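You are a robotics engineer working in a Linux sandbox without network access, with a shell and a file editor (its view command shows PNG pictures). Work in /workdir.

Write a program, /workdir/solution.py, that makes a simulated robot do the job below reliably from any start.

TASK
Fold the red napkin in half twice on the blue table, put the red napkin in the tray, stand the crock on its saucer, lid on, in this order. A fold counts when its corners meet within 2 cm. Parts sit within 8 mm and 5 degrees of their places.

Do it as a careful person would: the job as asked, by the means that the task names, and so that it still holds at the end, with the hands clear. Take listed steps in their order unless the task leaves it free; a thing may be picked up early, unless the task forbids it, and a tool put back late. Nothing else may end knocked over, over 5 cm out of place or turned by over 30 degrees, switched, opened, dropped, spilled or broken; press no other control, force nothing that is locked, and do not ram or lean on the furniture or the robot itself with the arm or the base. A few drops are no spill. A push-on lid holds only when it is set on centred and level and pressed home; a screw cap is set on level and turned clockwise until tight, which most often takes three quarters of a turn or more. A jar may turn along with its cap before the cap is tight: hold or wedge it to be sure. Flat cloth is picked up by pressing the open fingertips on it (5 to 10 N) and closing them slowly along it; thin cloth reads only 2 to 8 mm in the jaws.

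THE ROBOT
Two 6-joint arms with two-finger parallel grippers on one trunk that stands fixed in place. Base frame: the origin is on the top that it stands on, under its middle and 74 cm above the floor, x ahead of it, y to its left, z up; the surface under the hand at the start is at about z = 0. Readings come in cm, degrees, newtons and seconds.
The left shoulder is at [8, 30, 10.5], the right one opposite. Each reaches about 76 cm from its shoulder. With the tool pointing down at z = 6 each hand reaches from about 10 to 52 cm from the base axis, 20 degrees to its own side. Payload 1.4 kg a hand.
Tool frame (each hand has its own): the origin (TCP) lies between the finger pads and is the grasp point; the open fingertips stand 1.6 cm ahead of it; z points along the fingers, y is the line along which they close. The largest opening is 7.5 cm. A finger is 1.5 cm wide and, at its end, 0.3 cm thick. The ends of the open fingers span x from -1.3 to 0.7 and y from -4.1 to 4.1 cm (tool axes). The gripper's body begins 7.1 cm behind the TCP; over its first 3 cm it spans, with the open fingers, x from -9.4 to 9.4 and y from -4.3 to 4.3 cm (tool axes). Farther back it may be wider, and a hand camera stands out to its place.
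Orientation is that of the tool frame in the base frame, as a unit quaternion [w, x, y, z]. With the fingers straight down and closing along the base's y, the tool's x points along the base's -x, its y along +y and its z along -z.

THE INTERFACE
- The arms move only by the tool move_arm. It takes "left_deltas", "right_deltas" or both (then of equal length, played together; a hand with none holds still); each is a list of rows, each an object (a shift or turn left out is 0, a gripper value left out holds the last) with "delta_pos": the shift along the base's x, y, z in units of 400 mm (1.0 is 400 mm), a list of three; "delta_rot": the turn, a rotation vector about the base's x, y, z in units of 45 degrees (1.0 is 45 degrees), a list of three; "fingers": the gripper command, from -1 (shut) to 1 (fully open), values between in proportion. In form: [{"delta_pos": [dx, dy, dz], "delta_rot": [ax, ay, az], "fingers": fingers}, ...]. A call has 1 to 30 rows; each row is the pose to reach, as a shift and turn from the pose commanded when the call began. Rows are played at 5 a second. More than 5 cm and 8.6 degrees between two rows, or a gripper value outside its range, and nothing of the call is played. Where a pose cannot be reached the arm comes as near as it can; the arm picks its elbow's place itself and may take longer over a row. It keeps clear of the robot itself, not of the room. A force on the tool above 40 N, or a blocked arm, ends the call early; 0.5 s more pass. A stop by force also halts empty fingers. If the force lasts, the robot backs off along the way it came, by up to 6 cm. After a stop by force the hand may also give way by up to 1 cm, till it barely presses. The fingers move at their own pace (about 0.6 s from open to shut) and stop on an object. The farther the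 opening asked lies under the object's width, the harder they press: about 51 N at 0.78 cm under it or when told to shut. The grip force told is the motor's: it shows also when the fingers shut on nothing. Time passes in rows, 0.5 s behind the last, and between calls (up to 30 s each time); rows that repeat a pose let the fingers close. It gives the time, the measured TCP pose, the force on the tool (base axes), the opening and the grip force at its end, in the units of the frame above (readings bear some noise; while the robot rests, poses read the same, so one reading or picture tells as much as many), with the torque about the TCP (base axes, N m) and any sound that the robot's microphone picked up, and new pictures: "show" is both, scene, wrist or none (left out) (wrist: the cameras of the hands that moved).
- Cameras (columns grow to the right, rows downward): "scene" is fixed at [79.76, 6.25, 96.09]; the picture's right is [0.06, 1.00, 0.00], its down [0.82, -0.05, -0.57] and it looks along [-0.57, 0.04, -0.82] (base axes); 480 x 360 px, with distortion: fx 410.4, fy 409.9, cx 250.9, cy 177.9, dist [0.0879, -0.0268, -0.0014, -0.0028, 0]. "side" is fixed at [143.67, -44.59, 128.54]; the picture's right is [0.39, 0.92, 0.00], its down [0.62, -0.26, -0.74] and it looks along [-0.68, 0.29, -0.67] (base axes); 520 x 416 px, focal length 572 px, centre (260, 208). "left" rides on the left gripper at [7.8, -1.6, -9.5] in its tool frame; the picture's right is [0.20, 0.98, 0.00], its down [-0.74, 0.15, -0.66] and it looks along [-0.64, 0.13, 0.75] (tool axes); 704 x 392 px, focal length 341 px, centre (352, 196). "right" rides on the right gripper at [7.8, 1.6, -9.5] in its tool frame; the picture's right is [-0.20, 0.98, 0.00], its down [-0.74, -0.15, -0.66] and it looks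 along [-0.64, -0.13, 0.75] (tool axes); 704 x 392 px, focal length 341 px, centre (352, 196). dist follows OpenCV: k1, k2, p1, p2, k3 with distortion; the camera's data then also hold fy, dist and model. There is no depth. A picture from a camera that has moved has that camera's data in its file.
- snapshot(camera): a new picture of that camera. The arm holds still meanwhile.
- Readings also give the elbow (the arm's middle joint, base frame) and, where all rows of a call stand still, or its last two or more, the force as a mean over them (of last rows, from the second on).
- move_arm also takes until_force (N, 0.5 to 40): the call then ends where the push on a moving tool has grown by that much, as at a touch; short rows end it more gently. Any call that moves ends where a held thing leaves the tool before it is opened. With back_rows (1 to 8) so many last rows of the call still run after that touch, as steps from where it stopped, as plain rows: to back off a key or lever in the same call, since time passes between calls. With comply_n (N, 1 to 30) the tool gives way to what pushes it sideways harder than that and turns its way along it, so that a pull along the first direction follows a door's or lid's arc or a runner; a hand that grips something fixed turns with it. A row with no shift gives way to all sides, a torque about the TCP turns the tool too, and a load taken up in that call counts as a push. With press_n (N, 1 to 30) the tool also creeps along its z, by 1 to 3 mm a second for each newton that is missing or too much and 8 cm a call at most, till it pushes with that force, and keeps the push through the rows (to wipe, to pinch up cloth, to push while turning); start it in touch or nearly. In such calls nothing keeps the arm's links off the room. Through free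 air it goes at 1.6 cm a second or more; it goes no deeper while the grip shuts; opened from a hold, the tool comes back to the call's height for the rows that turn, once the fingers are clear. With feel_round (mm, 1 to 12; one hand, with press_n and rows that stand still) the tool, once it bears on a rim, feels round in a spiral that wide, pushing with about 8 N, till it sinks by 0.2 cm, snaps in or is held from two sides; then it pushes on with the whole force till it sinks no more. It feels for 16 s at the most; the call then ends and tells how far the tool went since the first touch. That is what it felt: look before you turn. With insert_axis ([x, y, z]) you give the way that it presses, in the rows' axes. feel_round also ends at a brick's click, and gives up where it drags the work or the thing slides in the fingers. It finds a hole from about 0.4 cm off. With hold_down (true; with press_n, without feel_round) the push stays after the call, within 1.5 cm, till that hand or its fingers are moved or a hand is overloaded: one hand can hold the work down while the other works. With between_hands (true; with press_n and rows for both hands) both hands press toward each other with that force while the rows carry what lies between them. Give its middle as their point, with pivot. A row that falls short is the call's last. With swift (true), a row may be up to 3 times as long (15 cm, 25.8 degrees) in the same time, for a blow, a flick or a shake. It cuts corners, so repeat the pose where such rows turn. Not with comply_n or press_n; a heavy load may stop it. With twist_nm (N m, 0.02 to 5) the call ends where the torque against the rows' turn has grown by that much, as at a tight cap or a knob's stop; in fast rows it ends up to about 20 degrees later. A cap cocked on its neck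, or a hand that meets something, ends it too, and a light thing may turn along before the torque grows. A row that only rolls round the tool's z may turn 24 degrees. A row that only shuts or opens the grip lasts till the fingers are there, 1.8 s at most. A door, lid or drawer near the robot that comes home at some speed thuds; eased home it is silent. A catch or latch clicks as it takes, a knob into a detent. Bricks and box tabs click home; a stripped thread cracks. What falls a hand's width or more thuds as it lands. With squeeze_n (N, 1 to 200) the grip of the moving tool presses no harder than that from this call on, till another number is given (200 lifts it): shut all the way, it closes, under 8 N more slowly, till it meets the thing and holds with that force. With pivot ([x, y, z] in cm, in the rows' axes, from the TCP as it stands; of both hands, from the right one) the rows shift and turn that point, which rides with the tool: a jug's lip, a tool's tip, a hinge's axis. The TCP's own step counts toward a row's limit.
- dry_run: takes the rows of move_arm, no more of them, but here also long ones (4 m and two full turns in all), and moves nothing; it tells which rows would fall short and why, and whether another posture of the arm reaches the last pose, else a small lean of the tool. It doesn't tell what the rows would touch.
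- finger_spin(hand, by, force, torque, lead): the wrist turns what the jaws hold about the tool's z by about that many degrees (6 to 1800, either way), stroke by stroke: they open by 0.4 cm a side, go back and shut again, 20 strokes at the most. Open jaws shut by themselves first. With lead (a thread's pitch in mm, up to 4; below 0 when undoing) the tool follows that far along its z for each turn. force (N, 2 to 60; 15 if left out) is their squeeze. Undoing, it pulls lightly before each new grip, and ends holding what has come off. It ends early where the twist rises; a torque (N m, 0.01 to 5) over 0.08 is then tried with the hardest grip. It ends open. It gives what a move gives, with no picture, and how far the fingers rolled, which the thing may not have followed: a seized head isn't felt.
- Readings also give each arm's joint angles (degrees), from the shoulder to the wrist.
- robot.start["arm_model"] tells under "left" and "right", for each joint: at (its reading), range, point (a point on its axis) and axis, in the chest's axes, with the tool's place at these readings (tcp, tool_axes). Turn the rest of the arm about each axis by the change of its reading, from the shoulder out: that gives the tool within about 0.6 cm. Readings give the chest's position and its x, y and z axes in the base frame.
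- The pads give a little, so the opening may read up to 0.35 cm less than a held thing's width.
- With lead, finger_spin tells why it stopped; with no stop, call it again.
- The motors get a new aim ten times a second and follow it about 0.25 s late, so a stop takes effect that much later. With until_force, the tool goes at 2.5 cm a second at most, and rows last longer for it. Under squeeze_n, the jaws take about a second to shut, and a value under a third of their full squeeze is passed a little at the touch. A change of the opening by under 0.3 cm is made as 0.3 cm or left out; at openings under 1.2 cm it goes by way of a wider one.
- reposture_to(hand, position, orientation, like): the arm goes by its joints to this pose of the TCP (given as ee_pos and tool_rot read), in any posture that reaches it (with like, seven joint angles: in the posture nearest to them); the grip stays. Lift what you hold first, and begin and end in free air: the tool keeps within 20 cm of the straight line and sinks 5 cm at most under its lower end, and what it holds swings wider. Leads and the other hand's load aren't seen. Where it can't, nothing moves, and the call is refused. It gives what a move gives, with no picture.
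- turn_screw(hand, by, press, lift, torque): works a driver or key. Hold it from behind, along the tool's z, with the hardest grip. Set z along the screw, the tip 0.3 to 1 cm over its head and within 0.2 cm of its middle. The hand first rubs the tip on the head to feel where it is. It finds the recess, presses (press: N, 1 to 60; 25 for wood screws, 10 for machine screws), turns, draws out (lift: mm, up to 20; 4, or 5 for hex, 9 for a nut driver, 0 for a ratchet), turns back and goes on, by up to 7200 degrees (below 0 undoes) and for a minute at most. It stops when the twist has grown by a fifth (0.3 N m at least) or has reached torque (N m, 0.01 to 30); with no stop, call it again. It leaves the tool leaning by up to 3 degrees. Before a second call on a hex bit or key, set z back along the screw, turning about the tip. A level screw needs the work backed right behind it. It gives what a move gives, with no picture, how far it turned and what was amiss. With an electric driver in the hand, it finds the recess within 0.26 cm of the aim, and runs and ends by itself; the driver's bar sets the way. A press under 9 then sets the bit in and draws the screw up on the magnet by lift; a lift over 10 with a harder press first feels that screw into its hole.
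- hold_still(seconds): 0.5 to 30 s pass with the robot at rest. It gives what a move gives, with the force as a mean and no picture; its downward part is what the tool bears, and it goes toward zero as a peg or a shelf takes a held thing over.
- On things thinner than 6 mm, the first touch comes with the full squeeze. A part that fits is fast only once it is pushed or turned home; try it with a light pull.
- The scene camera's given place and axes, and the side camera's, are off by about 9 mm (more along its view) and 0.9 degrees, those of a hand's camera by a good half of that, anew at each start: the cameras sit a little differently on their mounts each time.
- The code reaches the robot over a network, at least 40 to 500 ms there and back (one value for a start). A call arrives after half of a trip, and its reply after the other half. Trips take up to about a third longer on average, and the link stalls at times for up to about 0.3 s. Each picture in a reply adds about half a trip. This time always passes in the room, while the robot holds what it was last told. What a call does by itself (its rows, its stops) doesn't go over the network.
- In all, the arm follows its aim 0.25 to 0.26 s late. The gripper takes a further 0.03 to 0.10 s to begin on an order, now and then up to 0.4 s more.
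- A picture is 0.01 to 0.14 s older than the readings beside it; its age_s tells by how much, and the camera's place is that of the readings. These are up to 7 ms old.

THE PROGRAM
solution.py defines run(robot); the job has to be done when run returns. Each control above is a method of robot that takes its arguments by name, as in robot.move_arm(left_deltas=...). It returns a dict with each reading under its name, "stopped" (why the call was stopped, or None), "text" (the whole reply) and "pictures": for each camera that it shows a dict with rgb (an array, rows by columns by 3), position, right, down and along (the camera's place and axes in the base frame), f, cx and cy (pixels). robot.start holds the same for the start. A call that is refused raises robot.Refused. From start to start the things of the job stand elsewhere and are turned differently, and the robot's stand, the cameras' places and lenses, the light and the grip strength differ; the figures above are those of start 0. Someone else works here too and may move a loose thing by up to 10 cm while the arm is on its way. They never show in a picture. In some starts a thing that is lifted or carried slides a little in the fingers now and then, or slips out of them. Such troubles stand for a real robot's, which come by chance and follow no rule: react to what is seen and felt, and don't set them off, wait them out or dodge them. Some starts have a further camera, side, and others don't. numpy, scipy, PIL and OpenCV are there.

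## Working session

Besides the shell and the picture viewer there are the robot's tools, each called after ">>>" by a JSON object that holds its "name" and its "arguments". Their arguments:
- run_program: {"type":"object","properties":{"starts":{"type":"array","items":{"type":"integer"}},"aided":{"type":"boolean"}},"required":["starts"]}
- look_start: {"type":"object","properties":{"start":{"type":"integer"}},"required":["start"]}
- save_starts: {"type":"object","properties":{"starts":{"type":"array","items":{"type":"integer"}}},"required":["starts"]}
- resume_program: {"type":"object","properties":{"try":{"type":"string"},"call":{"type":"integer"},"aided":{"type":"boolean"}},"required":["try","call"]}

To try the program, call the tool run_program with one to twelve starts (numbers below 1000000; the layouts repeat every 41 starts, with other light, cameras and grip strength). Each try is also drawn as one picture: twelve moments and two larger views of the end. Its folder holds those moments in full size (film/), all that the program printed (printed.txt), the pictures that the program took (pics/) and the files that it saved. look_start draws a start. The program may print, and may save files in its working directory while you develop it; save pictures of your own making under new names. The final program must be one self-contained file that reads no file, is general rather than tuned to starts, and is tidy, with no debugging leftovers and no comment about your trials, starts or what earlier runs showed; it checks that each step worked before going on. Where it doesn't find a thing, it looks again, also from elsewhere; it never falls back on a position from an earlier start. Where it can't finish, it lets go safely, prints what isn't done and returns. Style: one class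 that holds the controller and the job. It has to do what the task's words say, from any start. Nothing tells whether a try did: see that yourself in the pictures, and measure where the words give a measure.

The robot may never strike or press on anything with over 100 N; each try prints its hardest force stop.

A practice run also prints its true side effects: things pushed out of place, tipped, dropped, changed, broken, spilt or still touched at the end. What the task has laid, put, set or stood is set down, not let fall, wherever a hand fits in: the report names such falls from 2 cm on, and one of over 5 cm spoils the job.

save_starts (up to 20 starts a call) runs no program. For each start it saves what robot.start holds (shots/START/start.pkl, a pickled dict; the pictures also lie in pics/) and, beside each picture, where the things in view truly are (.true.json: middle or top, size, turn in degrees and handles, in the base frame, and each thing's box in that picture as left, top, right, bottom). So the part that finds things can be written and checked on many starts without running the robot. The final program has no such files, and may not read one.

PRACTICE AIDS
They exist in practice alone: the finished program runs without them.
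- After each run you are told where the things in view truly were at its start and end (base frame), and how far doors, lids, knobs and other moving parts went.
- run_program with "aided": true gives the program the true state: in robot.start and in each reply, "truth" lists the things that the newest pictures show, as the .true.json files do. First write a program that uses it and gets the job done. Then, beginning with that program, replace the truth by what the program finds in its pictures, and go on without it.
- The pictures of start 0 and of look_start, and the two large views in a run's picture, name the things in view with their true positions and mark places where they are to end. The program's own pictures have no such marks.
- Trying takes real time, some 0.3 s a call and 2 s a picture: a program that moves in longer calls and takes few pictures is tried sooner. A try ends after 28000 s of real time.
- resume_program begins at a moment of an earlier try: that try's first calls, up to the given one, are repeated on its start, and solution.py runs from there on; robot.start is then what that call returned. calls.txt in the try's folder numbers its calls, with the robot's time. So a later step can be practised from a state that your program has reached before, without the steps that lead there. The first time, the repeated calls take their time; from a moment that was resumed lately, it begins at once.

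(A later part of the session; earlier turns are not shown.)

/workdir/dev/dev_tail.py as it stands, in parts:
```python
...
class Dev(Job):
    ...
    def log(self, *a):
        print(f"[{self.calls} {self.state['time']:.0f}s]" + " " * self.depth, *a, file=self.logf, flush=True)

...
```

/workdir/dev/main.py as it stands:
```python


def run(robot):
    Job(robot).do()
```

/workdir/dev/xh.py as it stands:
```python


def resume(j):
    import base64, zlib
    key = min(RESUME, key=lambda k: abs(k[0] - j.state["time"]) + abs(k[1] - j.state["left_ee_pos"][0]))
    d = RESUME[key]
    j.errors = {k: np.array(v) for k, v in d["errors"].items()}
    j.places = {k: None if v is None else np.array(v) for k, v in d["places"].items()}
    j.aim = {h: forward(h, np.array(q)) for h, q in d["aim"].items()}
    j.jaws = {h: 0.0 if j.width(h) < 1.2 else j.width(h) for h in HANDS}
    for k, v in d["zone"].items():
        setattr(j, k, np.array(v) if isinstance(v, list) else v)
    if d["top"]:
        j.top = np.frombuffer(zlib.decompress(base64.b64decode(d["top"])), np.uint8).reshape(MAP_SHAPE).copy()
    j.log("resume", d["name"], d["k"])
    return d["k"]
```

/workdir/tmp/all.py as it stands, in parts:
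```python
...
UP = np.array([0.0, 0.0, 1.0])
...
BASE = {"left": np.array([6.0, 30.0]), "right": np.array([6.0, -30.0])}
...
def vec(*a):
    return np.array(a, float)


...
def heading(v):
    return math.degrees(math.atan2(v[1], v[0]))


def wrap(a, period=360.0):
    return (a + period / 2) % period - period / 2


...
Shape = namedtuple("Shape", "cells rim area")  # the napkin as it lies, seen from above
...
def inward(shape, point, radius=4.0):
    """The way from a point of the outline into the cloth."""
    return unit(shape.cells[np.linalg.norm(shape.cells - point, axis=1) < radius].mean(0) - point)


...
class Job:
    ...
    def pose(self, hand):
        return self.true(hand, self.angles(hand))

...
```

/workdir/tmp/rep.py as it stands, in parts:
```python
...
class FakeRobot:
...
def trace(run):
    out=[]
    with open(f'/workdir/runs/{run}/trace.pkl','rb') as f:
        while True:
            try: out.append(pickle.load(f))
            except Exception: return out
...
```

```bash
cd /workdir; cat > tmp/pin2.py <<'EOF'
import sys,re
exec(open('/workdir/tmp/rep.py').read())
rows=[]
for d in sorted(glob.glob(f'/workdir/runs/{sys.argv[1]}_start*')):
    name=d.split('/')[-1]; T=trace(name); M={t[1]:t for t in T if t[0]=='move'}; V=[t for t in T if t[0]=='view']; S=[t for t in T if t[0]=='shape']
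    j=Job(FakeRobot(V[0][4])); j.errors=V[-1][5]
    for l in open(d+'/log.txt').read().split('\n'):
        g=re.search(r'> (open_out|lay_again|fold_once|fold_again|to_tray)',l)
        if g: ctx=g[1]; n=0
        g=re.match(r'\[(\d+) .*pinch (\w+) \[(.*?)\] at \[(.*?)\] op ([\d.]+) y \[(.*?)\] z \[(.*?)\] w ([\d.]+) corner (\d) at ([\d.]+)',l)
        if not g: continue
        n+=1
        if ctx=='open_out' and n==1: continue
        c=int(g[1]); h=g[2]; p=vec(*map(float,g[3].split(',')))
        sh=Shape(*[s for s in S if s[1]<c][-1][2]); inw=inward(sh,p)
        out=[]
        for k in (c-3,c-2,c-1):
            j.state=M[k][3]; P,R=j.pose(h); y=R[:,1]*(-np.sign(R[:2,1]@inw)); tq=vec(*M[k][3][h+'_wrist_torque'])
            ax=np.cross(y,UP)  # +torque about ax lifts the outer finger
            out.append((np.degrees(np.arcsin(y[2])),tq@ax,M[k][3][h+'_force'][2]))
        w=min([M[k][3][h+'_width'] for k in (c,)]); rad=p-BASE[h]
        rows.append((out[1][0],f"{name[9:]:>2}:{c:<4}{h[0]} r{np.linalg.norm(rad):3.0f} out{wrap(heading(y)-heading(rad)):5.0f} op{g[5]} tilt {out[0][0]:4.1f} {out[1][0]:4.1f} {out[2][0]:4.1f} tq {out[1][1]-out[0][1]:5.2f} F{out[1][2]:3.0f} w {w:.2f} c {g[10]} "+('FAIL' if w<0.13 else '')))
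rows.sort()
for r in rows: print(r[1])
EOF
python3 tmp/pin2.py 014 > tmp/pin.txt; grep op4.0 tmp/pin.txt | sed 's/op4.0 //'
```

```text
 6:73  r r 58 out -133 tilt -0.0 -2.8 -3.4 tq  0.05 F  8 w 0.20 c 1.5 
 1:70  l r 52 out  144 tilt  0.2 -2.3 -3.9 tq -0.07 F  7 w 0.18 c 1.3 
 6:121 r r 41 out -151 tilt -0.5 -2.0 -3.4 tq  0.05 F  4 w 0.24 c 1.2 
13:232 r r 60 out -110 tilt -0.3 -2.0 -2.4 tq -0.16 F  4 w 0.27 c 4.8 
 6:218 r r 50 out -153 tilt -0.5 -1.9 -3.3 tq  0.15 F 12 w 0.17 c 1.2 
 3:202 r r 32 out -153 tilt -0.5 -1.7 -3.2 tq -0.12 F  7 w 0.19 c 0.5 
 3:141 r r 33 out -153 tilt -0.4 -1.6 -3.4 tq -0.17 F  9 w 0.19 c 0.6 
29:62  l r 48 out  150 tilt -0.6 -1.5 -2.9 tq  0.07 F 11 w 0.17 c 0.7 
19:169 r r 39 out -158 tilt  0.0 -1.5 -3.7 tq  0.15 F  8 w 0.17 c 1.1 
 0:143 r r 41 out -130 tilt -0.2 -1.4 -3.6 tq -0.08 F  8 w 0.20 c 0.4 
 6:261 r r 61 out -101 tilt -0.0 -1.4 -1.6 tq  0.02 F  7 w 0.19 c 2.3 
11:153 r r 47 out -112 tilt  0.1 -1.3 -3.1 tq -0.07 F 10 w 0.18 c 0.3 
11:47  r r 37 out -133 tilt  0.0 -1.2 -2.8 tq -0.15 F  8 w 0.19 c 3.3 
 5:47  r r 45 out -126 tilt -0.5 -1.1 -2.8 tq -0.11 F 10 w 0.22 c 0.6 
19:45  r r 46 out -116 tilt -0.2 -1.1 -2.4 tq  0.16 F  8 w 0.16 c 0.5 
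 5:90  r r 30 out -151 tilt -0.5 -1.0 -4.3 tq -0.18 F 11 w 0.26 c 1.1 
 6:176 r r 63 out  -97 tilt -0.0 -0.9 -1.4 tq -0.01 F  6 w 0.20 c 0.7 
22:128 l r 18 out  155 tilt -0.6 -0.9 -3.3 tq -0.09 F  8 w 0.23 c 1.7 
 2:50  r r 48 out -123 tilt -0.3 -0.8 -2.0 tq -0.09 F  6 w 0.19 c 0.4 
22:128 r r 26 out  153 tilt  0.1 -0.8 -3.2 tq -0.13 F 11 w 0.17 c 2.8 
 5:126 r r 40 out -135 tilt  0.2 -0.8 -2.7 tq -0.23 F  8 w 0.16 c 1.3 
 0:196 r r 44 out -116 tilt  0.0 -0.8 -2.4 tq -0.09 F 11 w 0.20 c 0.4 
13:42  r r 44 out -144 tilt -0.1 -0.7 -2.8 tq  0.08 F  8 w 0.19 c 0.7 
22:44  r r 41 out -126 tilt  0.3 -0.7 -2.2 tq -0.09 F  8 w 0.18 c 0.8 
13:148 r r 49 out -105 tilt  0.1 -0.7 -1.4 tq -0.04 F 10 w 0.23 c 2.6 
29:208 l r 40 out  118 tilt -0.2 -0.7 -2.3 tq -0.02 F 10 w 0.17 c 1.6 
22:208 r r 33 out -128 tilt -0.2 -0.7 -2.3 tq -0.08 F 11 w 0.17 c 3.2 
 1:130 l r 57 out   95 tilt -0.1 -0.6 -1.4 tq -0.08 F  7 w 0.14 c 1.6 
 9:161 r r 35 out -130 tilt -0.2 -0.6 -2.8 tq -0.12 F 11 w 0.18 c 1.2 
 6:152 r r 63 out  -96 tilt  0.0 -0.6 -0.9 tq -0.02 F  5 w 0.09 c 0.4 FAIL
 2:159 r r 47 out -104 tilt  0.1 -0.5 -1.8 tq -0.13 F  8 w 0.23 c 3.2 
 3:43  r r 36 out -148 tilt -0.1 -0.4 -2.7 tq -0.03 F 10 w 0.19 c 0.5 
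 0:47  r r 47 out -104 tilt -0.3 -0.3 -1.7 tq -0.09 F 10 w 0.20 c 1.6 
29:169 l r 45 out   83 tilt -0.0 -0.1 -1.0 tq -0.09 F 11 w 0.17 c 1.4 
22:172 r r 47 out  -77 tilt -0.1 -0.1 -1.4 tq -0.13 F 10 w 0.20 c 0.7 
22:150 r r 42 out  -79 tilt -0.2 -0.0 -1.5 tq -0.05 F  8 w 0.20 c 0.7 
11:68  l r 63 out   86 tilt -0.2 -0.0 -0.9 tq -0.12 F  5 w 0.21 c 7.3 
29:121 l r 47 out   90 tilt  0.0  0.0 -0.8 tq -0.12 F 11 w 0.20 c 1.5 
 3:95  r r 45 out  -80 tilt -0.0  0.1 -1.5 tq -0.11 F 10 w 0.00 c 3.0 FAIL
 2:94  r r 47 out  -80 tilt  0.3  0.1 -1.4 tq -0.09 F 10 w 0.15 c 1.2 
22:150 l r 38 out   54 tilt -0.2  0.1 -0.8 tq -0.13 F  8 w 0.22 c 1.7 
11:112 l r 39 out   74 tilt -0.0  0.2 -0.1 tq -0.24 F  9 w 0.21 c 0.8 
 9:212 r r 40 out  -76 tilt  0.2  0.2 -0.8 tq -0.16 F 11 w 0.18 c 0.3 
19:188 l r 34 out   26 tilt -0.1  0.3  0.3 tq -0.45 F  7 w 0.18 c 1.1 
 9:240 l r 43 out   71 tilt  0.4  0.3 -0.9 tq -0.15 F 10 w 0.18 c 1.6 
 3:221 l r 37 out   31 tilt  0.1  0.4  0.5 tq -0.29 F  7 w 0.00 c 3.6 FAIL
 2:94  l r 40 out   52 tilt -0.3  0.4 -0.0 tq -0.21 F  6 w 0.19 c 0.8 
29:139 r r 32 out  -47 tilt  0.2  0.4  0.5 tq -0.40 F 10 w 0.20 c 1.4 
13:109 r r 56 out  -72 tilt  0.1  0.4  0.1 tq -0.17 F  9 w 0.00 c 3.9 FAIL
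 0:214 l r 34 out   38 tilt  0.1  0.4  0.5 tq -0.21 F 10 w 0.00 c 3.1 FAIL
 9:116 l r 36 out   47 tilt  0.1  0.5  1.0 tq -0.16 F 10 w 0.14 c 1.4 
13:109 l r 36 out   50 tilt  0.2  0.5  0.3 tq -0.17 F 11 w 0.19 c 0.2 
19:108 r r 43 out  -87 tilt  0.3  0.5 -0.1 tq -0.09 F  8 w 0.20 c 1.9 
22:172 l r 39 out   52 tilt  0.5  0.6 -0.4 tq -0.17 F  9 w 0.16 c 0.6 
22:227 l r 39 out   28 tilt  0.2  0.6  0.6 tq -0.39 F  8 w 0.00 c 3.5 FAIL
13:193 r r 55 out  -74 tilt -0.1  0.6  0.5 tq -0.07 F  5 w 0.00 c 3.6 FAIL
 9:212 l r 46 out   65 tilt  0.2  0.6 -0.7 tq -0.09 F  7 w 0.00 c 2.6 FAIL
 3:95  l r 40 out   53 tilt  0.1  0.7 -0.5 tq -0.23 F  8 w 0.10 c 1.3 FAIL
 2:177 l r 32 out   33 tilt  0.5  0.7  0.6 tq -0.33 F 11 w 0.00 c 3.0 FAIL
 2:116 l r 38 out   18 tilt  0.4  0.8  1.2 tq -0.22 F  9 w 0.00 c 3.6 FAIL
29:226 r r 39 out  -40 tilt  0.2  0.8  0.2 tq -0.42 F 10 w 0.20 c 0.5 
 0:83  l r 39 out   20 tilt  0.0  0.8  0.9 tq -0.18 F  9 w 0.15 c 1.4 
 9:240 r r 45 out  -66 tilt  0.5  0.8  0.8 tq -0.17 F  7 w 0.00 c 3.8 FAIL
22:62  l r 40 out   21 tilt  0.3  0.8  0.8 tq -0.11 F  9 w 0.09 c 2.9 FAIL
13:193 l r 44 out   47 tilt  0.3  0.8  0.4 tq -0.26 F 10 w 0.23 c 1.6 
 0:160 l r 40 out   30 tilt  0.2  0.8  0.8 tq -0.16 F 10 w 0.00 c 2.8 FAIL
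 0:65  l r 27 out   33 tilt  0.7  0.8  0.8 tq -0.10 F 12 w 0.70 c 7.8 
 5:144 l r 37 out   25 tilt  0.4  0.8  0.8 tq -0.37 F 10 w 0.00 c 3.8 FAIL
 9:71  l r 53 out   21 tilt  0.2  0.9  1.3 tq -0.21 F  8 w 0.00 c 3.2 FAIL
 6:176 l r 43 out   29 tilt  0.0  0.9  0.7 tq -0.40 F  8 w 0.00 c 4.2 FAIL
 2:116 r r 53 out  -71 tilt  0.3  0.9  0.4 tq -0.08 F  8 w 0.21 c 0.6 
 3:61  l r 38 out   30 tilt  0.3  0.9  0.7 tq -0.15 F  7 w 0.00 c 3.4 FAIL
11:211 l r 40 out   38 tilt  0.8  0.9  0.8 tq -0.39 F 11 w 0.00 c 3.5 FAIL
 1:88  r r 32 out    5 tilt  0.3  0.9  1.2 tq -0.17 F  9 w 0.00 c 1.8 FAIL
 9:54  r r 44 out  -70 tilt  0.2  0.9  1.0 tq -0.22 F  7 w 0.14 c 4.9 
 6:91  l r 32 out  -11 tilt  0.2  1.0  0.8 tq -0.34 F  9 w 0.00 c 3.1 FAIL
 1:130 r r 41 out  -22 tilt  0.2  1.0  1.6 tq -0.06 F  9 w 0.22 c 1.9 
 3:159 l r 37 out   32 tilt  0.4  1.0  1.0 tq -0.17 F 10 w 0.00 c 3.4 FAIL
 6:152 l r 43 out   24 tilt  0.1  1.0  0.9 tq -0.30 F  7 w 0.17 c 2.1 
 6:121 l r 35 out   -1 tilt  0.3  1.0  0.9 tq -0.24 F  8 w 0.00 c 3.6 FAIL
 6:235 l r 28 out   -5 tilt  0.8  1.0  0.9 tq -0.27 F 10 w 0.17 c 0.8 
 5:90  l r 44 out   22 tilt  0.2  1.0  0.9 tq -0.29 F  9 w 0.00 c 4.4 FAIL
 2:68  l r 38 out   17 tilt  0.3  1.0  0.8 tq -0.27 F  8 w 0.19 c 1.0 
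 0:100 l r 48 out   27 tilt  0.2  1.0  1.5 tq -0.14 F  8 w 0.15 c 1.5 
22:100 l r 49 out   -8 tilt  0.3  1.1  1.3 tq -0.19 F  8 w 0.18 c 0.6 
 9:179 l r 42 out   26 tilt -0.0  1.1  1.6 tq -0.36 F 12 w 0.18 c 1.9 
11:112 r r 44 out  -62 tilt  0.6  1.1  1.1 tq -0.07 F  4 w 0.03 c 3.4 FAIL
 5:66  l r 41 out   17 tilt  0.0  1.1  1.0 tq -0.30 F  6 w 0.00 c 4.4 FAIL
13:250 l r 41 out   26 tilt  0.0  1.1  1.0 tq -0.11 F 10 w 0.19 c 1.4 
13:60  l r 42 out   13 tilt  0.7  1.2  1.0 tq -0.17 F 10 w 0.08 c 3.4 FAIL
29:169 r r 43 out  -50 tilt  0.2  1.2  0.6 tq -0.21 F  6 w 0.00 c 3.5 FAIL
11:86  l r 55 out   27 tilt  0.6  1.2  1.1 tq -0.36 F  8 w 0.00 c 4.3 FAIL
19:63  l r 28 out   29 tilt  0.2  1.3  1.1 tq -0.22 F  4 w 0.00 c 4.0 FAIL
13:269 l r 44 out   13 tilt  0.4  1.3  1.5 tq -0.21 F  9 w 0.11 c 3.9 FAIL
13:165 l r 42 out   15 tilt  0.6  1.4  1.4 tq -0.26 F 10 w 0.19 c 0.9 
19:126 l r 33 out   24 tilt  1.0  1.4  1.3 tq -0.40 F  8 w 0.00 c 3.2 FAIL
11:187 l r 60 out   56 tilt  0.2  1.8  1.3 tq -0.26 F  7 w 0.00 c 8.8 FAIL
 2:206 l r 53 out   29 tilt  0.7  1.8  1.9 tq -0.15 F  7 w 0.25 c 1.4 
 6:261 l r 45 out   24 tilt  0.4  1.8  1.8 tq -0.29 F  5 w 0.00 c 3.8 FAIL
11:169 l r 49 out   26 tilt  0.3  1.9  1.9 tq -0.21 F 11 w 0.16 c 1.3 
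13:287 l r 37 out   22 tilt  0.3  2.0  1.8 tq -0.12 F 11 w 0.19 c 0.7 
29:83  r r 44 out  -22 tilt  0.7  2.2  2.1 tq -0.06 F  5 w 0.20 c 1.9 
13:81  l r 58 out   50 tilt  0.7  2.8  2.4 tq -0.04 F  8 w 0.23 c 4.5 
22:83  l r 59 out   45 tilt  0.5  3.0  2.7 tq  0.00 F  8 w 0.17 c 1.8 
 9:98  l r 59 out   50 tilt  0.5  3.1  3.2 tq  0.05 F  3 w 0.14 c 4.0 
```

```bash
cd /workdir; ls; ls dev tmp | head -120; wc -l dev/p*.py; cat dev/build.sh
```

```text
__pycache__
dev
pics
runs
shots
solution.py
start0
tmp
dev:
a_core.py
b_exp.py
build.sh
dev_tail.py
main.py
p1_geom.py
p2_vision.py
p3_cloth.py
p4_base.py
p5_spread.py
p6_fold.py
p7_crock.py
p8_job.py
res.py
x1.py
x2.py
x3.py
x4.py
x5.py
x6.py
x7.py
x8.py
xh.py

tmp:
all.py
cal.pkl
cal1.py
cal2.py
cal3.pkl
cal3.py
cal4.py
cal5.py
cal6.py
col.py
ed.py
fing.py
geo.py
hold.py
lib.py
m.png
ma.txt
maps.py
mb.txt
mkres.py
mock.py
mockall.sh
mont.py
mv.py
ov.py
ov0.png
ov1.png
ov2.png
ov2.py
ov3.png
pic.py
pin.py
pin.txt
pin2.py
reach.py
rep.py
t.py
zone.py
  123 dev/p1_geom.py
  239 dev/p2_vision.py
  106 dev/p3_cloth.py
  328 dev/p4_base.py
  316 dev/p5_spread.py
   92 dev/p6_fold.py
  135 dev/p7_crock.py
   31 dev/p8_job.py
 1370 total
#!/bin/bash
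# build.sh [experiment file]: without an argument the final program
cd /workdir/dev
if [ -z "$1" ]; then cat p[0-9]*.py main.py > ../solution.py; else cat p[0-9]*.py dev_tail.py res.py xh.py "$1" > ../solution.py; fi
python3 -m py_compile ../solution.py && date
```

```bash
cd /workdir; cat dev/p1_geom.py dev/p3_cloth.py
```

```text
import math
from collections import namedtuple

import cv2
import numpy as np
from scipy import ndimage, optimize
from scipy.spatial.transform import Rotation

HANDS = ("left", "right")
OTHER = {"left": "right", "right": "left"}
MIRROR = {"left": np.ones(6), "right": np.array([-1.0, 1, 1, 1, -1, -1])}
UP = np.array([0.0, 0.0, 1.0])
DOWN = np.diag([-1.0, 1.0, -1.0])
BASE = {"left": np.array([6.0, 30.0]), "right": np.array([6.0, -30.0])}
# Balls that cover the gripper, its camera and its fingers (tool frame: x, y, z, radius).
GRIPPER = np.array([[-4.4, 0, -16.6, 5.5], [-4.4, 0, -10, 5.5], [3, 0, -12, 3], [9, 0, -11.5, 3],
                    [-2, 0, -4.5, 4.5], [0, 0, 0, 1.6]])
APART = 5.5  # least gap between the two arms
POLE = np.array([[0, 0, z, 5.0] for z in range(0, 80, 8)])


def vec(*a):
    return np.array(a, float)


def unit(v):
    v = np.asarray(v, float)
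    return v / max(np.linalg.norm(v), 1e-9)


def turn(axis, degrees):
    return Rotation.from_rotvec(unit(axis) * math.radians(degrees)).as_matrix()


def rotvec(R):
    return Rotation.from_matrix(R).as_rotvec(degrees=True)


def from_quat(q):
    return Rotation.from_quat([q[1], q[2], q[3], q[0]]).as_matrix()


def to_quat(R):
    q = Rotation.from_matrix(R).as_quat()
    return [float(q[3]), float(q[0]), float(q[1]), float(q[2])]


def heading(v):
    return math.degrees(math.atan2(v[1], v[0]))


def wrap(a, period=360.0):
    return (a + period / 2) % period - period / 2


def tool(yaw, lean=0.0, toward=None):
    """Tool frame turned by yaw about the vertical, its fingers leaning toward a heading."""
    toward = math.radians(yaw if toward is None else toward)
    return turn([math.sin(toward), -math.cos(toward), 0], lean) @ turn(UP, yaw) @ DOWN


def joints(hand, p, R):
    """Base, shoulder, elbow, wrist pitch, wrist yaw and roll angles of a tool pose, or None."""
    x, z = R[:, 0], R[:, 2]
    w = p - 4.4 * x - 16.63 * z
    az = math.atan2(w[1] - BASE[hand][1], w[0] - BASE[hand][0])
    rad, lat = vec(math.cos(az), math.sin(az), 0), vec(-math.sin(az), math.cos(az), 0)
    pitch = math.atan2(z @ rad, z[2]) % (2 * math.pi)
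    r = math.hypot(*(w[:2] - BASE[hand])) - 2.0 - 7.4 * math.sin(pitch)
    h = w[2] - 10.5 - 7.4 * math.cos(pitch)
    c = (r * r + h * h - 26.4 ** 2 - 25.22 ** 2) / (2 * 26.4 * 25.22)
    if abs(c) >= 1:
        return None
    bend = math.acos(c)
    shoulder = math.atan2(r, h) - math.atan2(25.22 * math.sin(bend), 26.4 + 25.22 * math.cos(bend))
    elbow = bend + math.radians(13.76)
    x0 = math.cos(pitch) * rad - math.sin(pitch) * UP
    roll = math.atan2(x @ np.cross(z, x0), x @ x0)
    return np.degrees([az, shoulder, elbow, pitch - shoulder - elbow, math.asin(np.clip(z @ lat, -1, 1)), roll])


def forward(hand, q):
    """Tool pose at the angles that joints() gives."""
    az, shoulder, elbow, wrist, side, roll = np.radians(q)
    rad, lat = vec(math.cos(az), math.sin(az), 0), vec(-math.sin(az), math.cos(az), 0)
    link = lambda a: math.sin(a) * rad + math.cos(a) * UP
    pitch = shoulder + elbow + wrist
    w = vec(*BASE[hand], 10.5) + 2 * rad + 26.4 * link(shoulder)
    w = w + 25.22 * link(shoulder + elbow - math.radians(13.76)) + 7.4 * link(pitch)
    z = math.cos(side) * link(pitch) + math.sin(side) * lat
    x0 = link(pitch + math.pi / 2)
    x = math.cos(roll) * x0 + math.sin(roll) * np.cross(z, x0)
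    return w + 4.4 * x + 16.63 * z, np.column_stack([x, np.cross(z, x), z])


def slack(q):
    """Degrees between joint angles and their nearest limit."""
    return min(140 - abs(q[0]), q[1] + 35, 112 - q[1], q[2] - 30, 170 - q[2],
               87 - abs(q[3]), 85 - abs(q[4]), 117 - abs(q[5]))


def body(hand, q):
    """The arm as balls: rows of x, y, z and radius."""
    az, shoulder, elbow = np.radians(q[:3])
    rad = vec(math.cos(az), math.sin(az), 0)
    link = lambda a: math.sin(a) * rad + math.cos(a) * UP
    s = vec(*BASE[hand], 10.5) + 2 * rad
    e = s + 26.4 * link(shoulder)
    w = e + 25.22 * link(shoulder + elbow - math.radians(13.76))
    p, R = forward(hand, q)
    arm = [s, (s + e) / 2, e, (2 * e + w) / 3, (e + 2 * w) / 3, w]
    return np.vstack([np.c_[arm, np.full(6, 5.5)], np.c_[p + GRIPPER[:, :3] @ R.T, GRIPPER[:, 3]]])


def gap(a, b):
    """Least distance between two sets of balls."""
    return (np.linalg.norm(a[:, None, :3] - b[None, :, :3], axis=2) - a[:, None, 3] - b[None, :, 3]).min()


def unhindered(hand, q):
    """Whether the arm, in this posture, keeps off its own base and the robot's pole."""
    balls = body(hand, q)
    return gap(balls[7:], np.vstack([balls[:2], [*BASE[hand], 4, 5]])) > -0.7 and gap(balls[2:], POLE) > 3.5


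# ---------------------------------------------------------------- the napkin

SIDE = 31.2
CELL, CELLS = 0.25, 320  # the grid on which the napkin is mapped
Shape = namedtuple("Shape", "cells rim area")  # the napkin as it lies, seen from above


def table_top(views):
    """Mask of the blue table on the coarse map."""
    votes = sum(overhead(v, ("table",), 0)[0] * (1 if v["name"] in HANDS else 0.2) for v in views)
    blue = cv2.morphologyEx((votes > 0.9).astype(np.uint8), cv2.MORPH_OPEN, np.ones((9, 9), np.uint8))
    count, labels, stats, _ = cv2.connectedComponentsWithStats(blue)
    cells = np.argwhere(labels == 1 + stats[1:, cv2.CC_STAT_AREA].argmax())[:, ::-1]
    return cv2.fillConvexPoly(np.zeros_like(blue), cv2.convexHull(cells.astype(np.int32)), 1)


def distance_to(name, place, xy):
    """Level distance from points to a rigid thing; negative inside it."""
    if name in RIMS:
        return np.linalg.norm(xy - place[:2], axis=-1) - SIZES[name][0]
    local = np.abs((xy - place[:2]) @ turn(UP, place[2])[:2, :2]) - TRAY[0] - vec(1, -1) * place[3]
    return np.linalg.norm(np.maximum(local, 0), axis=-1) + np.minimum(local.max(-1), 0)


def cloth_evidence(view, points, hidden):
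    """For a grid of points: how well the picture shows them, and whether as napkin or as bare table."""
    uv, depth = project(view, points)
    sight = view["at"] - points
    far = np.linalg.norm(sight, axis=2)
    t = sample(view["tints"], uv)
    seen = (sample(view["free"], uv) > 0) & (depth > 3) & (sight[..., 2] > 0.45 * far)
    for x, y, z, radius in hidden:
        along = np.clip(((vec(x, y, z) - points) * sight).sum(2) / far ** 2, 0, 1)
        seen &= np.linalg.norm(points + along[..., None] * sight - vec(x, y, z), axis=2) > radius
    warmth = t[..., 0] - t[..., 1]
    red = (sample(view["is"]["red"], uv) > 0.5) & seen
    red = cv2.morphologyEx(red.astype(np.uint8), cv2.MORPH_OPEN, np.ones((2, 2), np.uint8))
    near_red = cv2.distanceTransform(1 - red, cv2.DIST_L2, 3) * CELL < 1.9
    cloth = seen & ((red > 0) | near_red & (warmth > 0.2) & (t[..., 1] > -0.36) & (t[..., 2] > -1.5))
    bare = seen & ~cloth & (t[..., 2] > -1.0)
    quality = view["f"] / far * (sight[..., 2] / far) ** 2
    return quality * cloth, quality * bare


def silhouette(cloth, bare):
    """Mask of the largest patch where the evidence speaks for the napkin."""
    square = np.ones((3, 3), np.uint8)
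    mask = cv2.morphologyEx((cloth > bare).astype(np.uint8), cv2.MORPH_CLOSE, square)
    mask = cv2.morphologyEx(ndimage.binary_fill_holes(mask).astype(np.uint8), cv2.MORPH_OPEN, square)
    count, labels, stats, _ = cv2.connectedComponentsWithStats(cv2.dilate(mask, square))
    return mask * (labels == 1 + stats[1:, cv2.CC_STAT_AREA].argmax()) if count > 1 else mask


def shape_of(xy, mask):
    contours = cv2.findContours(mask, cv2.RETR_EXTERNAL, cv2.CHAIN_APPROX_NONE)[0]
    return Shape(xy[mask > 0], xy[0, 0] + CELL * np.vstack(contours)[:, 0, ::-1], mask.sum() * CELL ** 2)


def inward(shape, point, radius=4.0):
    """The way from a point of the outline into the cloth."""
    return unit(shape.cells[np.linalg.norm(shape.cells - point, axis=1) < radius].mean(0) - point)


def nearest(points, point):
    return points[np.linalg.norm(points - point, axis=1).argmin()]


def corners(shape, ahead):
    """Corners of the four straight sides that fit the outline: far left, near left, near right, far right."""
    rim = shape.rim
    box = cv2.boxPoints(cv2.minAreaRect(rim.astype(np.float32))).astype(float)
    for reach in (2.5, 1.2, 0.7):
        lines = []
        for a, b in zip(box, np.roll(box, -1, 0)):
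            along = unit(b - a)
            s, off = (rim - a) @ along, (rim - a) @ (-along[1], along[0])
            used = (s > 1) & (s < np.linalg.norm(b - a) - 1) & (np.abs(off) < reach)
            if used.sum() > 12:
                fit = cv2.fitLine(rim[used].astype(np.float32), cv2.DIST_L1, 0, 0.01, 0.01)[:, 0].astype(float)
                if abs(fit[:2] @ along) > 0.95:
                    along, a = fit[:2], fit[2:]
            normal = vec(-along[1], along[0])
            normal *= np.sign(normal @ (a - box.mean(0)))
            lines.append([*normal, normal @ a + CELL / 2])
        lines = np.array(lines)
        box = np.array([np.linalg.lstsq(lines[[k - 1, k], :2], lines[[k - 1, k], 2], rcond=None)[0] for k in range(4)])
    box = box[np.argsort([heading(c - box.mean(0)) for c in box])]
    return np.roll(box, -np.argmax([unit(box[k] - box[(k + 1) % 4]) @ ahead[:2] for k in range(4)]), 0)


def sides(box):
    """Lengths of the left, near, right and far side."""
    return np.linalg.norm(box - np.roll(box, -1, 0), axis=1)


def blunt(shape, box):
    """How far the cloth falls short of each corner."""
    return np.array([np.linalg.norm(nearest(shape.rim, c) - c) for c in box])


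def ragged(shape, box):
    """How far the outline strays from the four sides."""
    polygon = box.astype(np.float32)
    return np.percentile([abs(cv2.pointPolygonTest(polygon, (float(x), float(y)), True)) for x, y in shape.rim], 98)
```

```bash
cd /workdir; cat dev/p4_base.py
```

```text
# ---------------------------------------------------------------- controller and job

class Unfinished(Exception):
    """A step of the job could not be done."""


REST = {"left": vec(20, -15, 65, 80, 0, 0), "right": vec(-20, -15, 65, 80, 0, 0)}
HOME = joints("left", vec(39, 30, 11), DOWN)  # the posture at which the tool's place reads true
SPREAD = np.r_[0.4, 0.4, 0.4, 2.3, 1.3, 2.2, np.full(3, 0.38), np.full(3, 0.35), np.full(3, 0.17)]


class Job:
    def __init__(self, robot):
        self.robot = robot
        self.state = robot.start
        self.errors = {h: np.zeros(15) for h in HANDS}
        self.errors.update(scene=np.zeros(6), side=np.zeros(6))
        self.aim = {h: self.reading(h) for h in HANDS}
        self.jaws = {h: 7.5 for h in HANDS}
        self.places = {}
        self.lookouts = {}

    # ------------------------------------------------------------ moving

    def reading(self, hand):
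        return vec(*self.state[hand + "_ee_pos"]), from_quat(self.state[hand + "_tool_rot"])

    def angles(self, hand):
        return joints(hand, *self.reading(hand))

    def pose(self, hand):
        return self.true(hand, self.angles(hand))

    def shift(self, hand, e):
        return forward(hand, HOME)[0] - forward(hand, HOME + e[:6])[0] + e[12:]

    def true(self, hand, q, errors=None):
        """Where the tool truly is at these readings; the errors are of joints, camera mount and tool."""
        e = self.errors[hand] if errors is None else errors
        p, R = forward(hand, q + e[:6])
        return p + self.shift(hand, e), R

    def width(self, hand):
        return self.state[hand + "_width"]

    def posture(self, hand, p, R):
        """Joint readings that truly put the tool at p, turned as nearly to R as the arm reaches; or None."""
        offsets = self.errors[hand][:6]
        p = p - self.shift(hand, self.errors[hand])
        axis = np.cross(vec(*(p[:2] - BASE[hand]), 0), UP)
        for extra in sorted(np.arange(-70, 125, 1.5), key=abs):
            leaning = turn(axis, extra) @ R
            q = joints(hand, p, leaning)
            for _ in range(3):
                if q is not None and abs(q[5]) > 113:
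                    leaning = turn(leaning[:, 2], math.copysign(112, q[5]) - q[5]) @ leaning
                    q = joints(hand, p, leaning)
            if q is not None and slack(q - offsets) > 0 and unhindered(hand, q):
                return q - offsets
        return None

    def command(self, hand, p, R):
        q = self.posture(hand, p, R)
        if q is None:
            raise Unfinished("a place is out of reach")
        return q

    def exactly(self, hand, p, R, margin=1.0):
        """The arm's balls if it reaches this very pose, else None."""
        q = joints(hand, p - self.shift(hand, self.errors[hand]), R)
        if q is not None and slack(q - self.errors[hand][:6]) > margin and unhindered(hand, q):
            return body(hand, q)
        return None

    def leeway(self, poses):
        """The least shift along x that brings all of these (hand, place, turn) into reach."""
        for x in sorted(np.arange(-15, 15.1, 1.5), key=lambda x: abs(x - 0.1)):
            if all(self.posture(hand, p + (x, 0, 0), R) is not None for hand, p, R in poses):
                return vec(x, 0, 0)
        raise Unfinished("a place is out of reach")

    def play(self, tracks, jaws=None, rest=0, **options):
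        """Send each hand through its joint angles, a row each; jaws gives openings in cm, one or one a row."""
        count = max(len(t) for t in tracks.values()) + rest
        for first in range(0, count, 30):
            rows = {}
            for hand, track in tracks.items():
                p0, R0 = self.aim[hand]
                opening = np.broadcast_to((jaws or {}).get(hand, self.jaws[hand]), count)
                rows[hand + "_deltas"] = []
                for k in range(first, min(count, first + 30)):
                    p, R = self.aim[hand] = forward(hand, track[min(k, len(track) - 1)])
                    self.jaws[hand] = float(opening[k])
                    rows[hand + "_deltas"].append({"delta_pos": ((p - p0) / 40).tolist(),
                                                   "delta_rot": (rotvec(R @ R0.T) / 45).tolist(),
                                                   "fingers": min(1.0, self.jaws[hand] / 3.75 - 1)})
            self.state = self.robot.move_arm(**rows, **options)
            if self.state["stopped"] or "out of reach" in self.state["text"]:
                for hand in tracks:
                    self.aim[hand] = self.reading(hand)
                return False
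        return True

    def thin(self, routes, step):
        """Rows along finely sampled joint routes, none longer than step cm or the matching turn."""
        lengths = []
        for hand, route in routes.items():
            poses = [forward(hand, q) for q in route]
            lengths.append([max(np.linalg.norm(b[0] - a[0]) / step,
                                np.linalg.norm(rotvec(b[1] @ a[1].T)) / max(7.5, 1.65 * step))
                            for a, b in zip(poses, poses[1:])])
        way = np.r_[0, np.cumsum(np.max(lengths, axis=0) + 1e-6)]
        marks = np.linspace(0, way[-1], math.ceil(way[-1]) + 1)[1:]
        return {h: np.array([np.interp(marks, way, j) for j in np.transpose(r)]).T for h, r in routes.items()}

    def aimed(self, hand):
        return joints(hand, *self.aim[hand])

    def swing(self, goals, jaws=None, step=8.0, **options):
        """Go by the joints to these angles, with empty hands or in free air."""
        routes = {}
        for hand, goal in goals.items():
            route = np.linspace(self.aimed(hand), goal, 21)
            floor = min(forward(hand, route[0])[0][2], forward(hand, goal)[0][2], 14)
            for q in route[1:-1]:
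                while forward(hand, q)[0][2] < floor and q[1] > -30:
                    q[1] -= 1
            routes[hand] = route
        return self.play(self.thin(routes, step), jaws, swift=step > 4.6, **options)

    def glide(self, ways, jaws=None, step=4.0, **options):
        """Take each hand in straight lines through its list of true poses."""
        routes = {}
        for hand, way in ways.items():
            way = [self.true(hand, self.aimed(hand))] + list(way)
            route = [self.aimed(hand)]
            for (p0, R0), (p1, R1) in zip(way, way[1:]):
                spin = rotvec(R1 @ R0.T)
                for s in np.linspace(0, 1, 9)[1:]:
                    R = Rotation.from_rotvec(spin * s, degrees=True).as_matrix() @ R0
                    q = self.posture(hand, p0 + (p1 - p0) * s, R)
                    route.append(route[-1] if q is None else q)
            routes[hand] = route
        return self.play(self.thin(routes, step), jaws, **options)

    def settle(self, goals, within=0.15, tries=3):
        """Take out what the soft joints lag behind these true poses."""
        for _ in range(tries):
            tracks = {}
            for hand, (p, R) in goals.items():
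                q = self.posture(hand, p, R)
                if q is not None and np.linalg.norm(self.pose(hand)[0] - p) > within:
                    tracks[hand] = [self.aimed(hand) + np.clip(q - self.angles(hand), -2, 2)]
                    tracks[hand][0][3] = min(tracks[hand][0][3], 87.0)
            if not tracks or not self.play(tracks):
                break

    def hold(self, jaws, rows=1, **options):
        return self.play({h: [self.aimed(h)] * rows for h in jaws}, jaws, **options)

    # ------------------------------------------------------------ seeing

    def placed(self, view, errors=None):
        """The view with its camera where it truly was."""
        e = self.errors[view["name"]] if errors is None else errors
        if view["name"] in HANDS:
            p, R = self.true(view["name"], view["q"], e)
            at, axes = self.mount(view["name"], e)
            return dict(view, at=p + R @ at, axes=axes @ R.T)
        spin = Rotation.from_rotvec(e[3:], degrees=True).as_matrix()
        return dict(view, at=view["given"][0] + e[:3], axes=view["given"][1] @ spin.T)

    def mount(self, hand, errors=None):
        e = self.errors[hand] if errors is None else errors
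        return CAMERA_AT[hand] + e[6:9], CAMERA_AXES[hand] @ Rotation.from_rotvec(e[9:12], degrees=True).as_matrix().T

    def view(self, name, picture):
        rgb = np.asarray(picture["rgb"])
        smooth = cv2.GaussianBlur(rgb.astype(np.float32), (0, 0), 0.8)
        view = {"name": name, "rgb": rgb, "f": picture["f"], "fy": picture.get("fy", picture["f"]),
                "cx": picture["cx"], "cy": picture["cy"], "dist": picture.get("dist"),
                "given": (vec(*picture["position"]), np.array([picture["right"], picture["down"], picture["along"]])),
                "tints": tints(rgb), "warm": smooth[..., 0] - smooth[..., 2], "free": np.ones(rgb.shape[:2], np.uint8)}
        view["is"] = materials(view["tints"])
        if name in HANDS:
            view["q"], view["width"] = self.angles(name), self.width(name)
            view["free"] = unhidden(*self.mount(name), view["width"], 7 if self.errors[name].any() else 20)
        return self.placed(view)

    def look(self, name):
        return self.view(name, self.robot.snapshot(camera=name)["pictures"][name])

    def lookout_table(self, hand):
        """Random postures at base angle 0 from which the hand camera looks downward."""
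        if hand not in self.lookouts:
            rng = np.random.default_rng(0)
            rows = []
            for q in rng.uniform([0, -28, 32, 55, -55, -112], [0, 65, 125, 82, 55, 112], (4000, 6)):
                p, R = forward(hand, q)
                at, axes = p + R @ CAMERA_AT[hand], CAMERA_AXES[hand] @ R.T
                if p[2] > 13 and at[2] > 17 and axes[2, 2] < -0.45 and p[0] > 16:
                    rows.append((q, at - vec(*BASE[hand], 0), axes, p[2]))
            self.lookouts[hand] = [np.array(column) for column in zip(*rows)]
        return self.lookouts[hand]

    def lookout(self, hand, points, width, unlike=(), other=None, above=13):
        """Joint angles from which the hand camera shows these points best."""
        qs, at, axes, height = self.lookout_table(hand)
        free = unhidden(*self.mount(hand), width, 18)
        free[:14], free[-14:], free[:, :14], free[:, -14:] = 0, 0, 0, 0
        local = points[::1 + len(points) // 24] - vec(*BASE[hand], 0)
        ranked = []
        for az in np.clip(heading(local.mean(0)) + np.arange(-30, 31, 10), -95, 95):
            sight = (local @ turn(UP, az))[None] - at[:, None]
            d = sight @ axes.transpose(0, 2, 1)
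            uv = (vec(352, 196) + 340.7 * d[..., :2] / np.maximum(d[..., 2:], 0.5)).astype(int)
            seen = free[np.clip(uv[..., 1], 0, 391), np.clip(uv[..., 0], 0, 703)]
            far = np.linalg.norm(sight, axis=2)
            merit = (seen * np.minimum(1, 30 / far) * (sight[..., 2] / far) ** 2).mean(1) * seen.mean(1) ** 2
            q = qs + vec(az, 0, 0, 0, 0, 0)
            score = merit * np.exp(-np.abs(q - self.aimed(hand)).max(1) / 400) * (height > above)
            for used in unlike:
                score = score * step_up(np.abs(q - used).max(1), 0, 110)
            ranked += [(score[i], q[i]) for i in np.argsort(-score)[:40]]
        others = body(OTHER[hand], self.aimed(OTHER[hand]) if other is None else other)
        for score, q in sorted(ranked, key=lambda r: -r[0]):
            way = np.linspace(q, self.aimed(hand), 7)[:5]
            if all(gap(body(hand, on_way), others) > APART + 1 and unhindered(hand, on_way) for on_way in way):
                return q - self.errors[hand][:6]
        return REST[hand]

    # ------------------------------------------------------------ finding the things, and the arms' errors

    def visit(self, goals, width=7.5):
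        """Pictures from the hand cameras at these joint angles."""
        self.swing(goals, {h: width for h in goals}, step=9.0, rest=1)
        return [self.look(h) for h in goals]

    def find_things(self, views):
        taken = []
        for name, room in (("tray", 15), ("saucer", 8), ("lid", 7), ("crock", 7), ("napkin", 0)):
            self.places[name] = spot(views, name, taken)
            if self.places[name] is not None:
                taken.append((self.places[name], room))
        return len(taken) == 5

    def survey(self):
        """Find every thing, and fit the errors of joints and cameras to the things' outlines."""
        views = [self.view(n, p) for n, p in self.state["pictures"].items()]
        self.glide({h: [(self.pose(h)[0] + 5 * UP, turn(self.pose(h)[1][:, 1], -15) @ self.pose(h)[1])] for h in HANDS})
        sweep = [(-10, -28, -105), (30, 28, 105), (70, -28, -105), (-30, 28, 105), (20, 0, 0), (85, 28, 105)]
        for k, (az, side, roll) in enumerate(sweep):
            views += self.visit({h: vec(az, -10, 65, 82, side, roll) * MIRROR[h] for h in HANDS})
            if k in (1, 2):
                views += [self.look(n) for n in ("scene", "side") if n in self.robot.start["pictures"]]
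            if k and self.find_things(views):
                break
        else:
            raise Unfinished("not found: " + ", ".join(n for n, p in self.places.items() if p is None))
        self.calibrate(views, (30, 14, 7))
        used = {h: [v["q"] for v in views if v["name"] == h] for h in HANDS}
        for k in range(4):
            goals = {}
            for hand in HANDS:
                near = sorted(STUFF, key=lambda n: np.linalg.norm(self.places[n][:2] - BASE[hand]))
                near = [n for n in near if np.linalg.norm(self.places[n][:2] - BASE[hand]) < 48] or near[:1]
                name = near[k % len(near)]
                goals[hand] = self.lookout(hand, outline(name, self.places[name])[::4], 7.5, used[hand][1:],
                                           goals.get(OTHER[hand], REST[OTHER[hand]]))
                used[hand].append(goals[hand])
            views += self.visit(goals)
        self.calibrate(views, (14, 7, 4))
        self.top = table_top([self.placed(v) for v in views])

    def calibrate(self, views, reaches):
        """Least squares over the errors of arms and cameras and the places of the rigid things."""
        names = list(self.errors) + list(STUFF)
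        value = lambda n: self.errors[n] if n in self.errors else self.places[n]
        ends = np.cumsum([len(value(n)) for n in names])
        part = {n: np.arange(end - len(value(n)), end) for n, end in zip(names, ends)}
        x = np.concatenate([value(n) for n in names])
        mean, spread = x.copy(), np.full(len(x), 3.0)
        for n in self.errors:
            mean[part[n]], spread[part[n]] = 0, SPREAD if n in HANDS else 0.6
        spread[[part[n][2] for n in RIMS]] = 0.01
        tips = {(h, side): [] for h in HANDS for side in (-1, 1)}
        for view in views:
            if view["name"] in HANDS and view["width"] > 7.3:
                for side, uv in view.setdefault("tips", fingertips(view)).items():
                    tips[view["name"], side].append(uv)

        def tip_misfit(hand, side, uv):
            def misfit(x):
                at, axes = self.mount(hand, x[part[hand]])
                return (project(dict(HAND_LENS, at=at, axes=axes), tip_point(side, 7.5))[0] - uv) / 1.2
            return misfit, part[hand][6:12], 99.0, 1.0

        def rim_misfit(view, reach):
            now = self.placed(view, x[part[view["name"]]])
            seen = {n: rim_edges(now, n, x[part[n]], reach if view["name"] in HANDS else reach / 2) for n in STUFF}
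            seen = {n: s for n, s in seen.items() if len(s[0]) > 7}

            def misfit(x):
                now = self.placed(view, x[part[view["name"]]])
                return np.concatenate([((project(now, outline(n, x[part[n]])[k])[0] - uv) * normal).sum(1)
                                       for n, (k, uv, normal) in seen.items()])
            count = sum(len(s[0]) for s in seen.values())
            noise = 1.5 if view["name"] in HANDS else 0.7
            return misfit, np.concatenate([part[n] for n in [view["name"], *seen]]), reach / 3, \
                min(1, 10 / count) / noise ** 2 if count else 0

        for reach in reaches:
            terms = [tip_misfit(h, side, np.median(uv, axis=0)) for (h, side), uv in tips.items() if uv]
            terms += [t for t in (rim_misfit(v, reach) for v in views) if t[3]]
            slopes = [np.transpose([(f(x + 0.01 * (np.arange(len(x)) == i)) - f(x)) * 100 for i in used])
                      for f, used, _, _ in terms]
            for _ in range(6):
                H, g = np.diag(spread ** -2), (x - mean) / spread ** 2
                for (f, used, scale, weight), J in zip(terms, slopes):
                    r = f(x)
                    w = weight / (1 + (r / scale) ** 2)
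                    H[np.ix_(used, used)] += J.T @ (J * w[:, None])
                    g[used] += J.T @ (w * r)
                x = x - np.linalg.solve(H, g)
        for n in names:
            value(n)[:] = x[part[n]]
```

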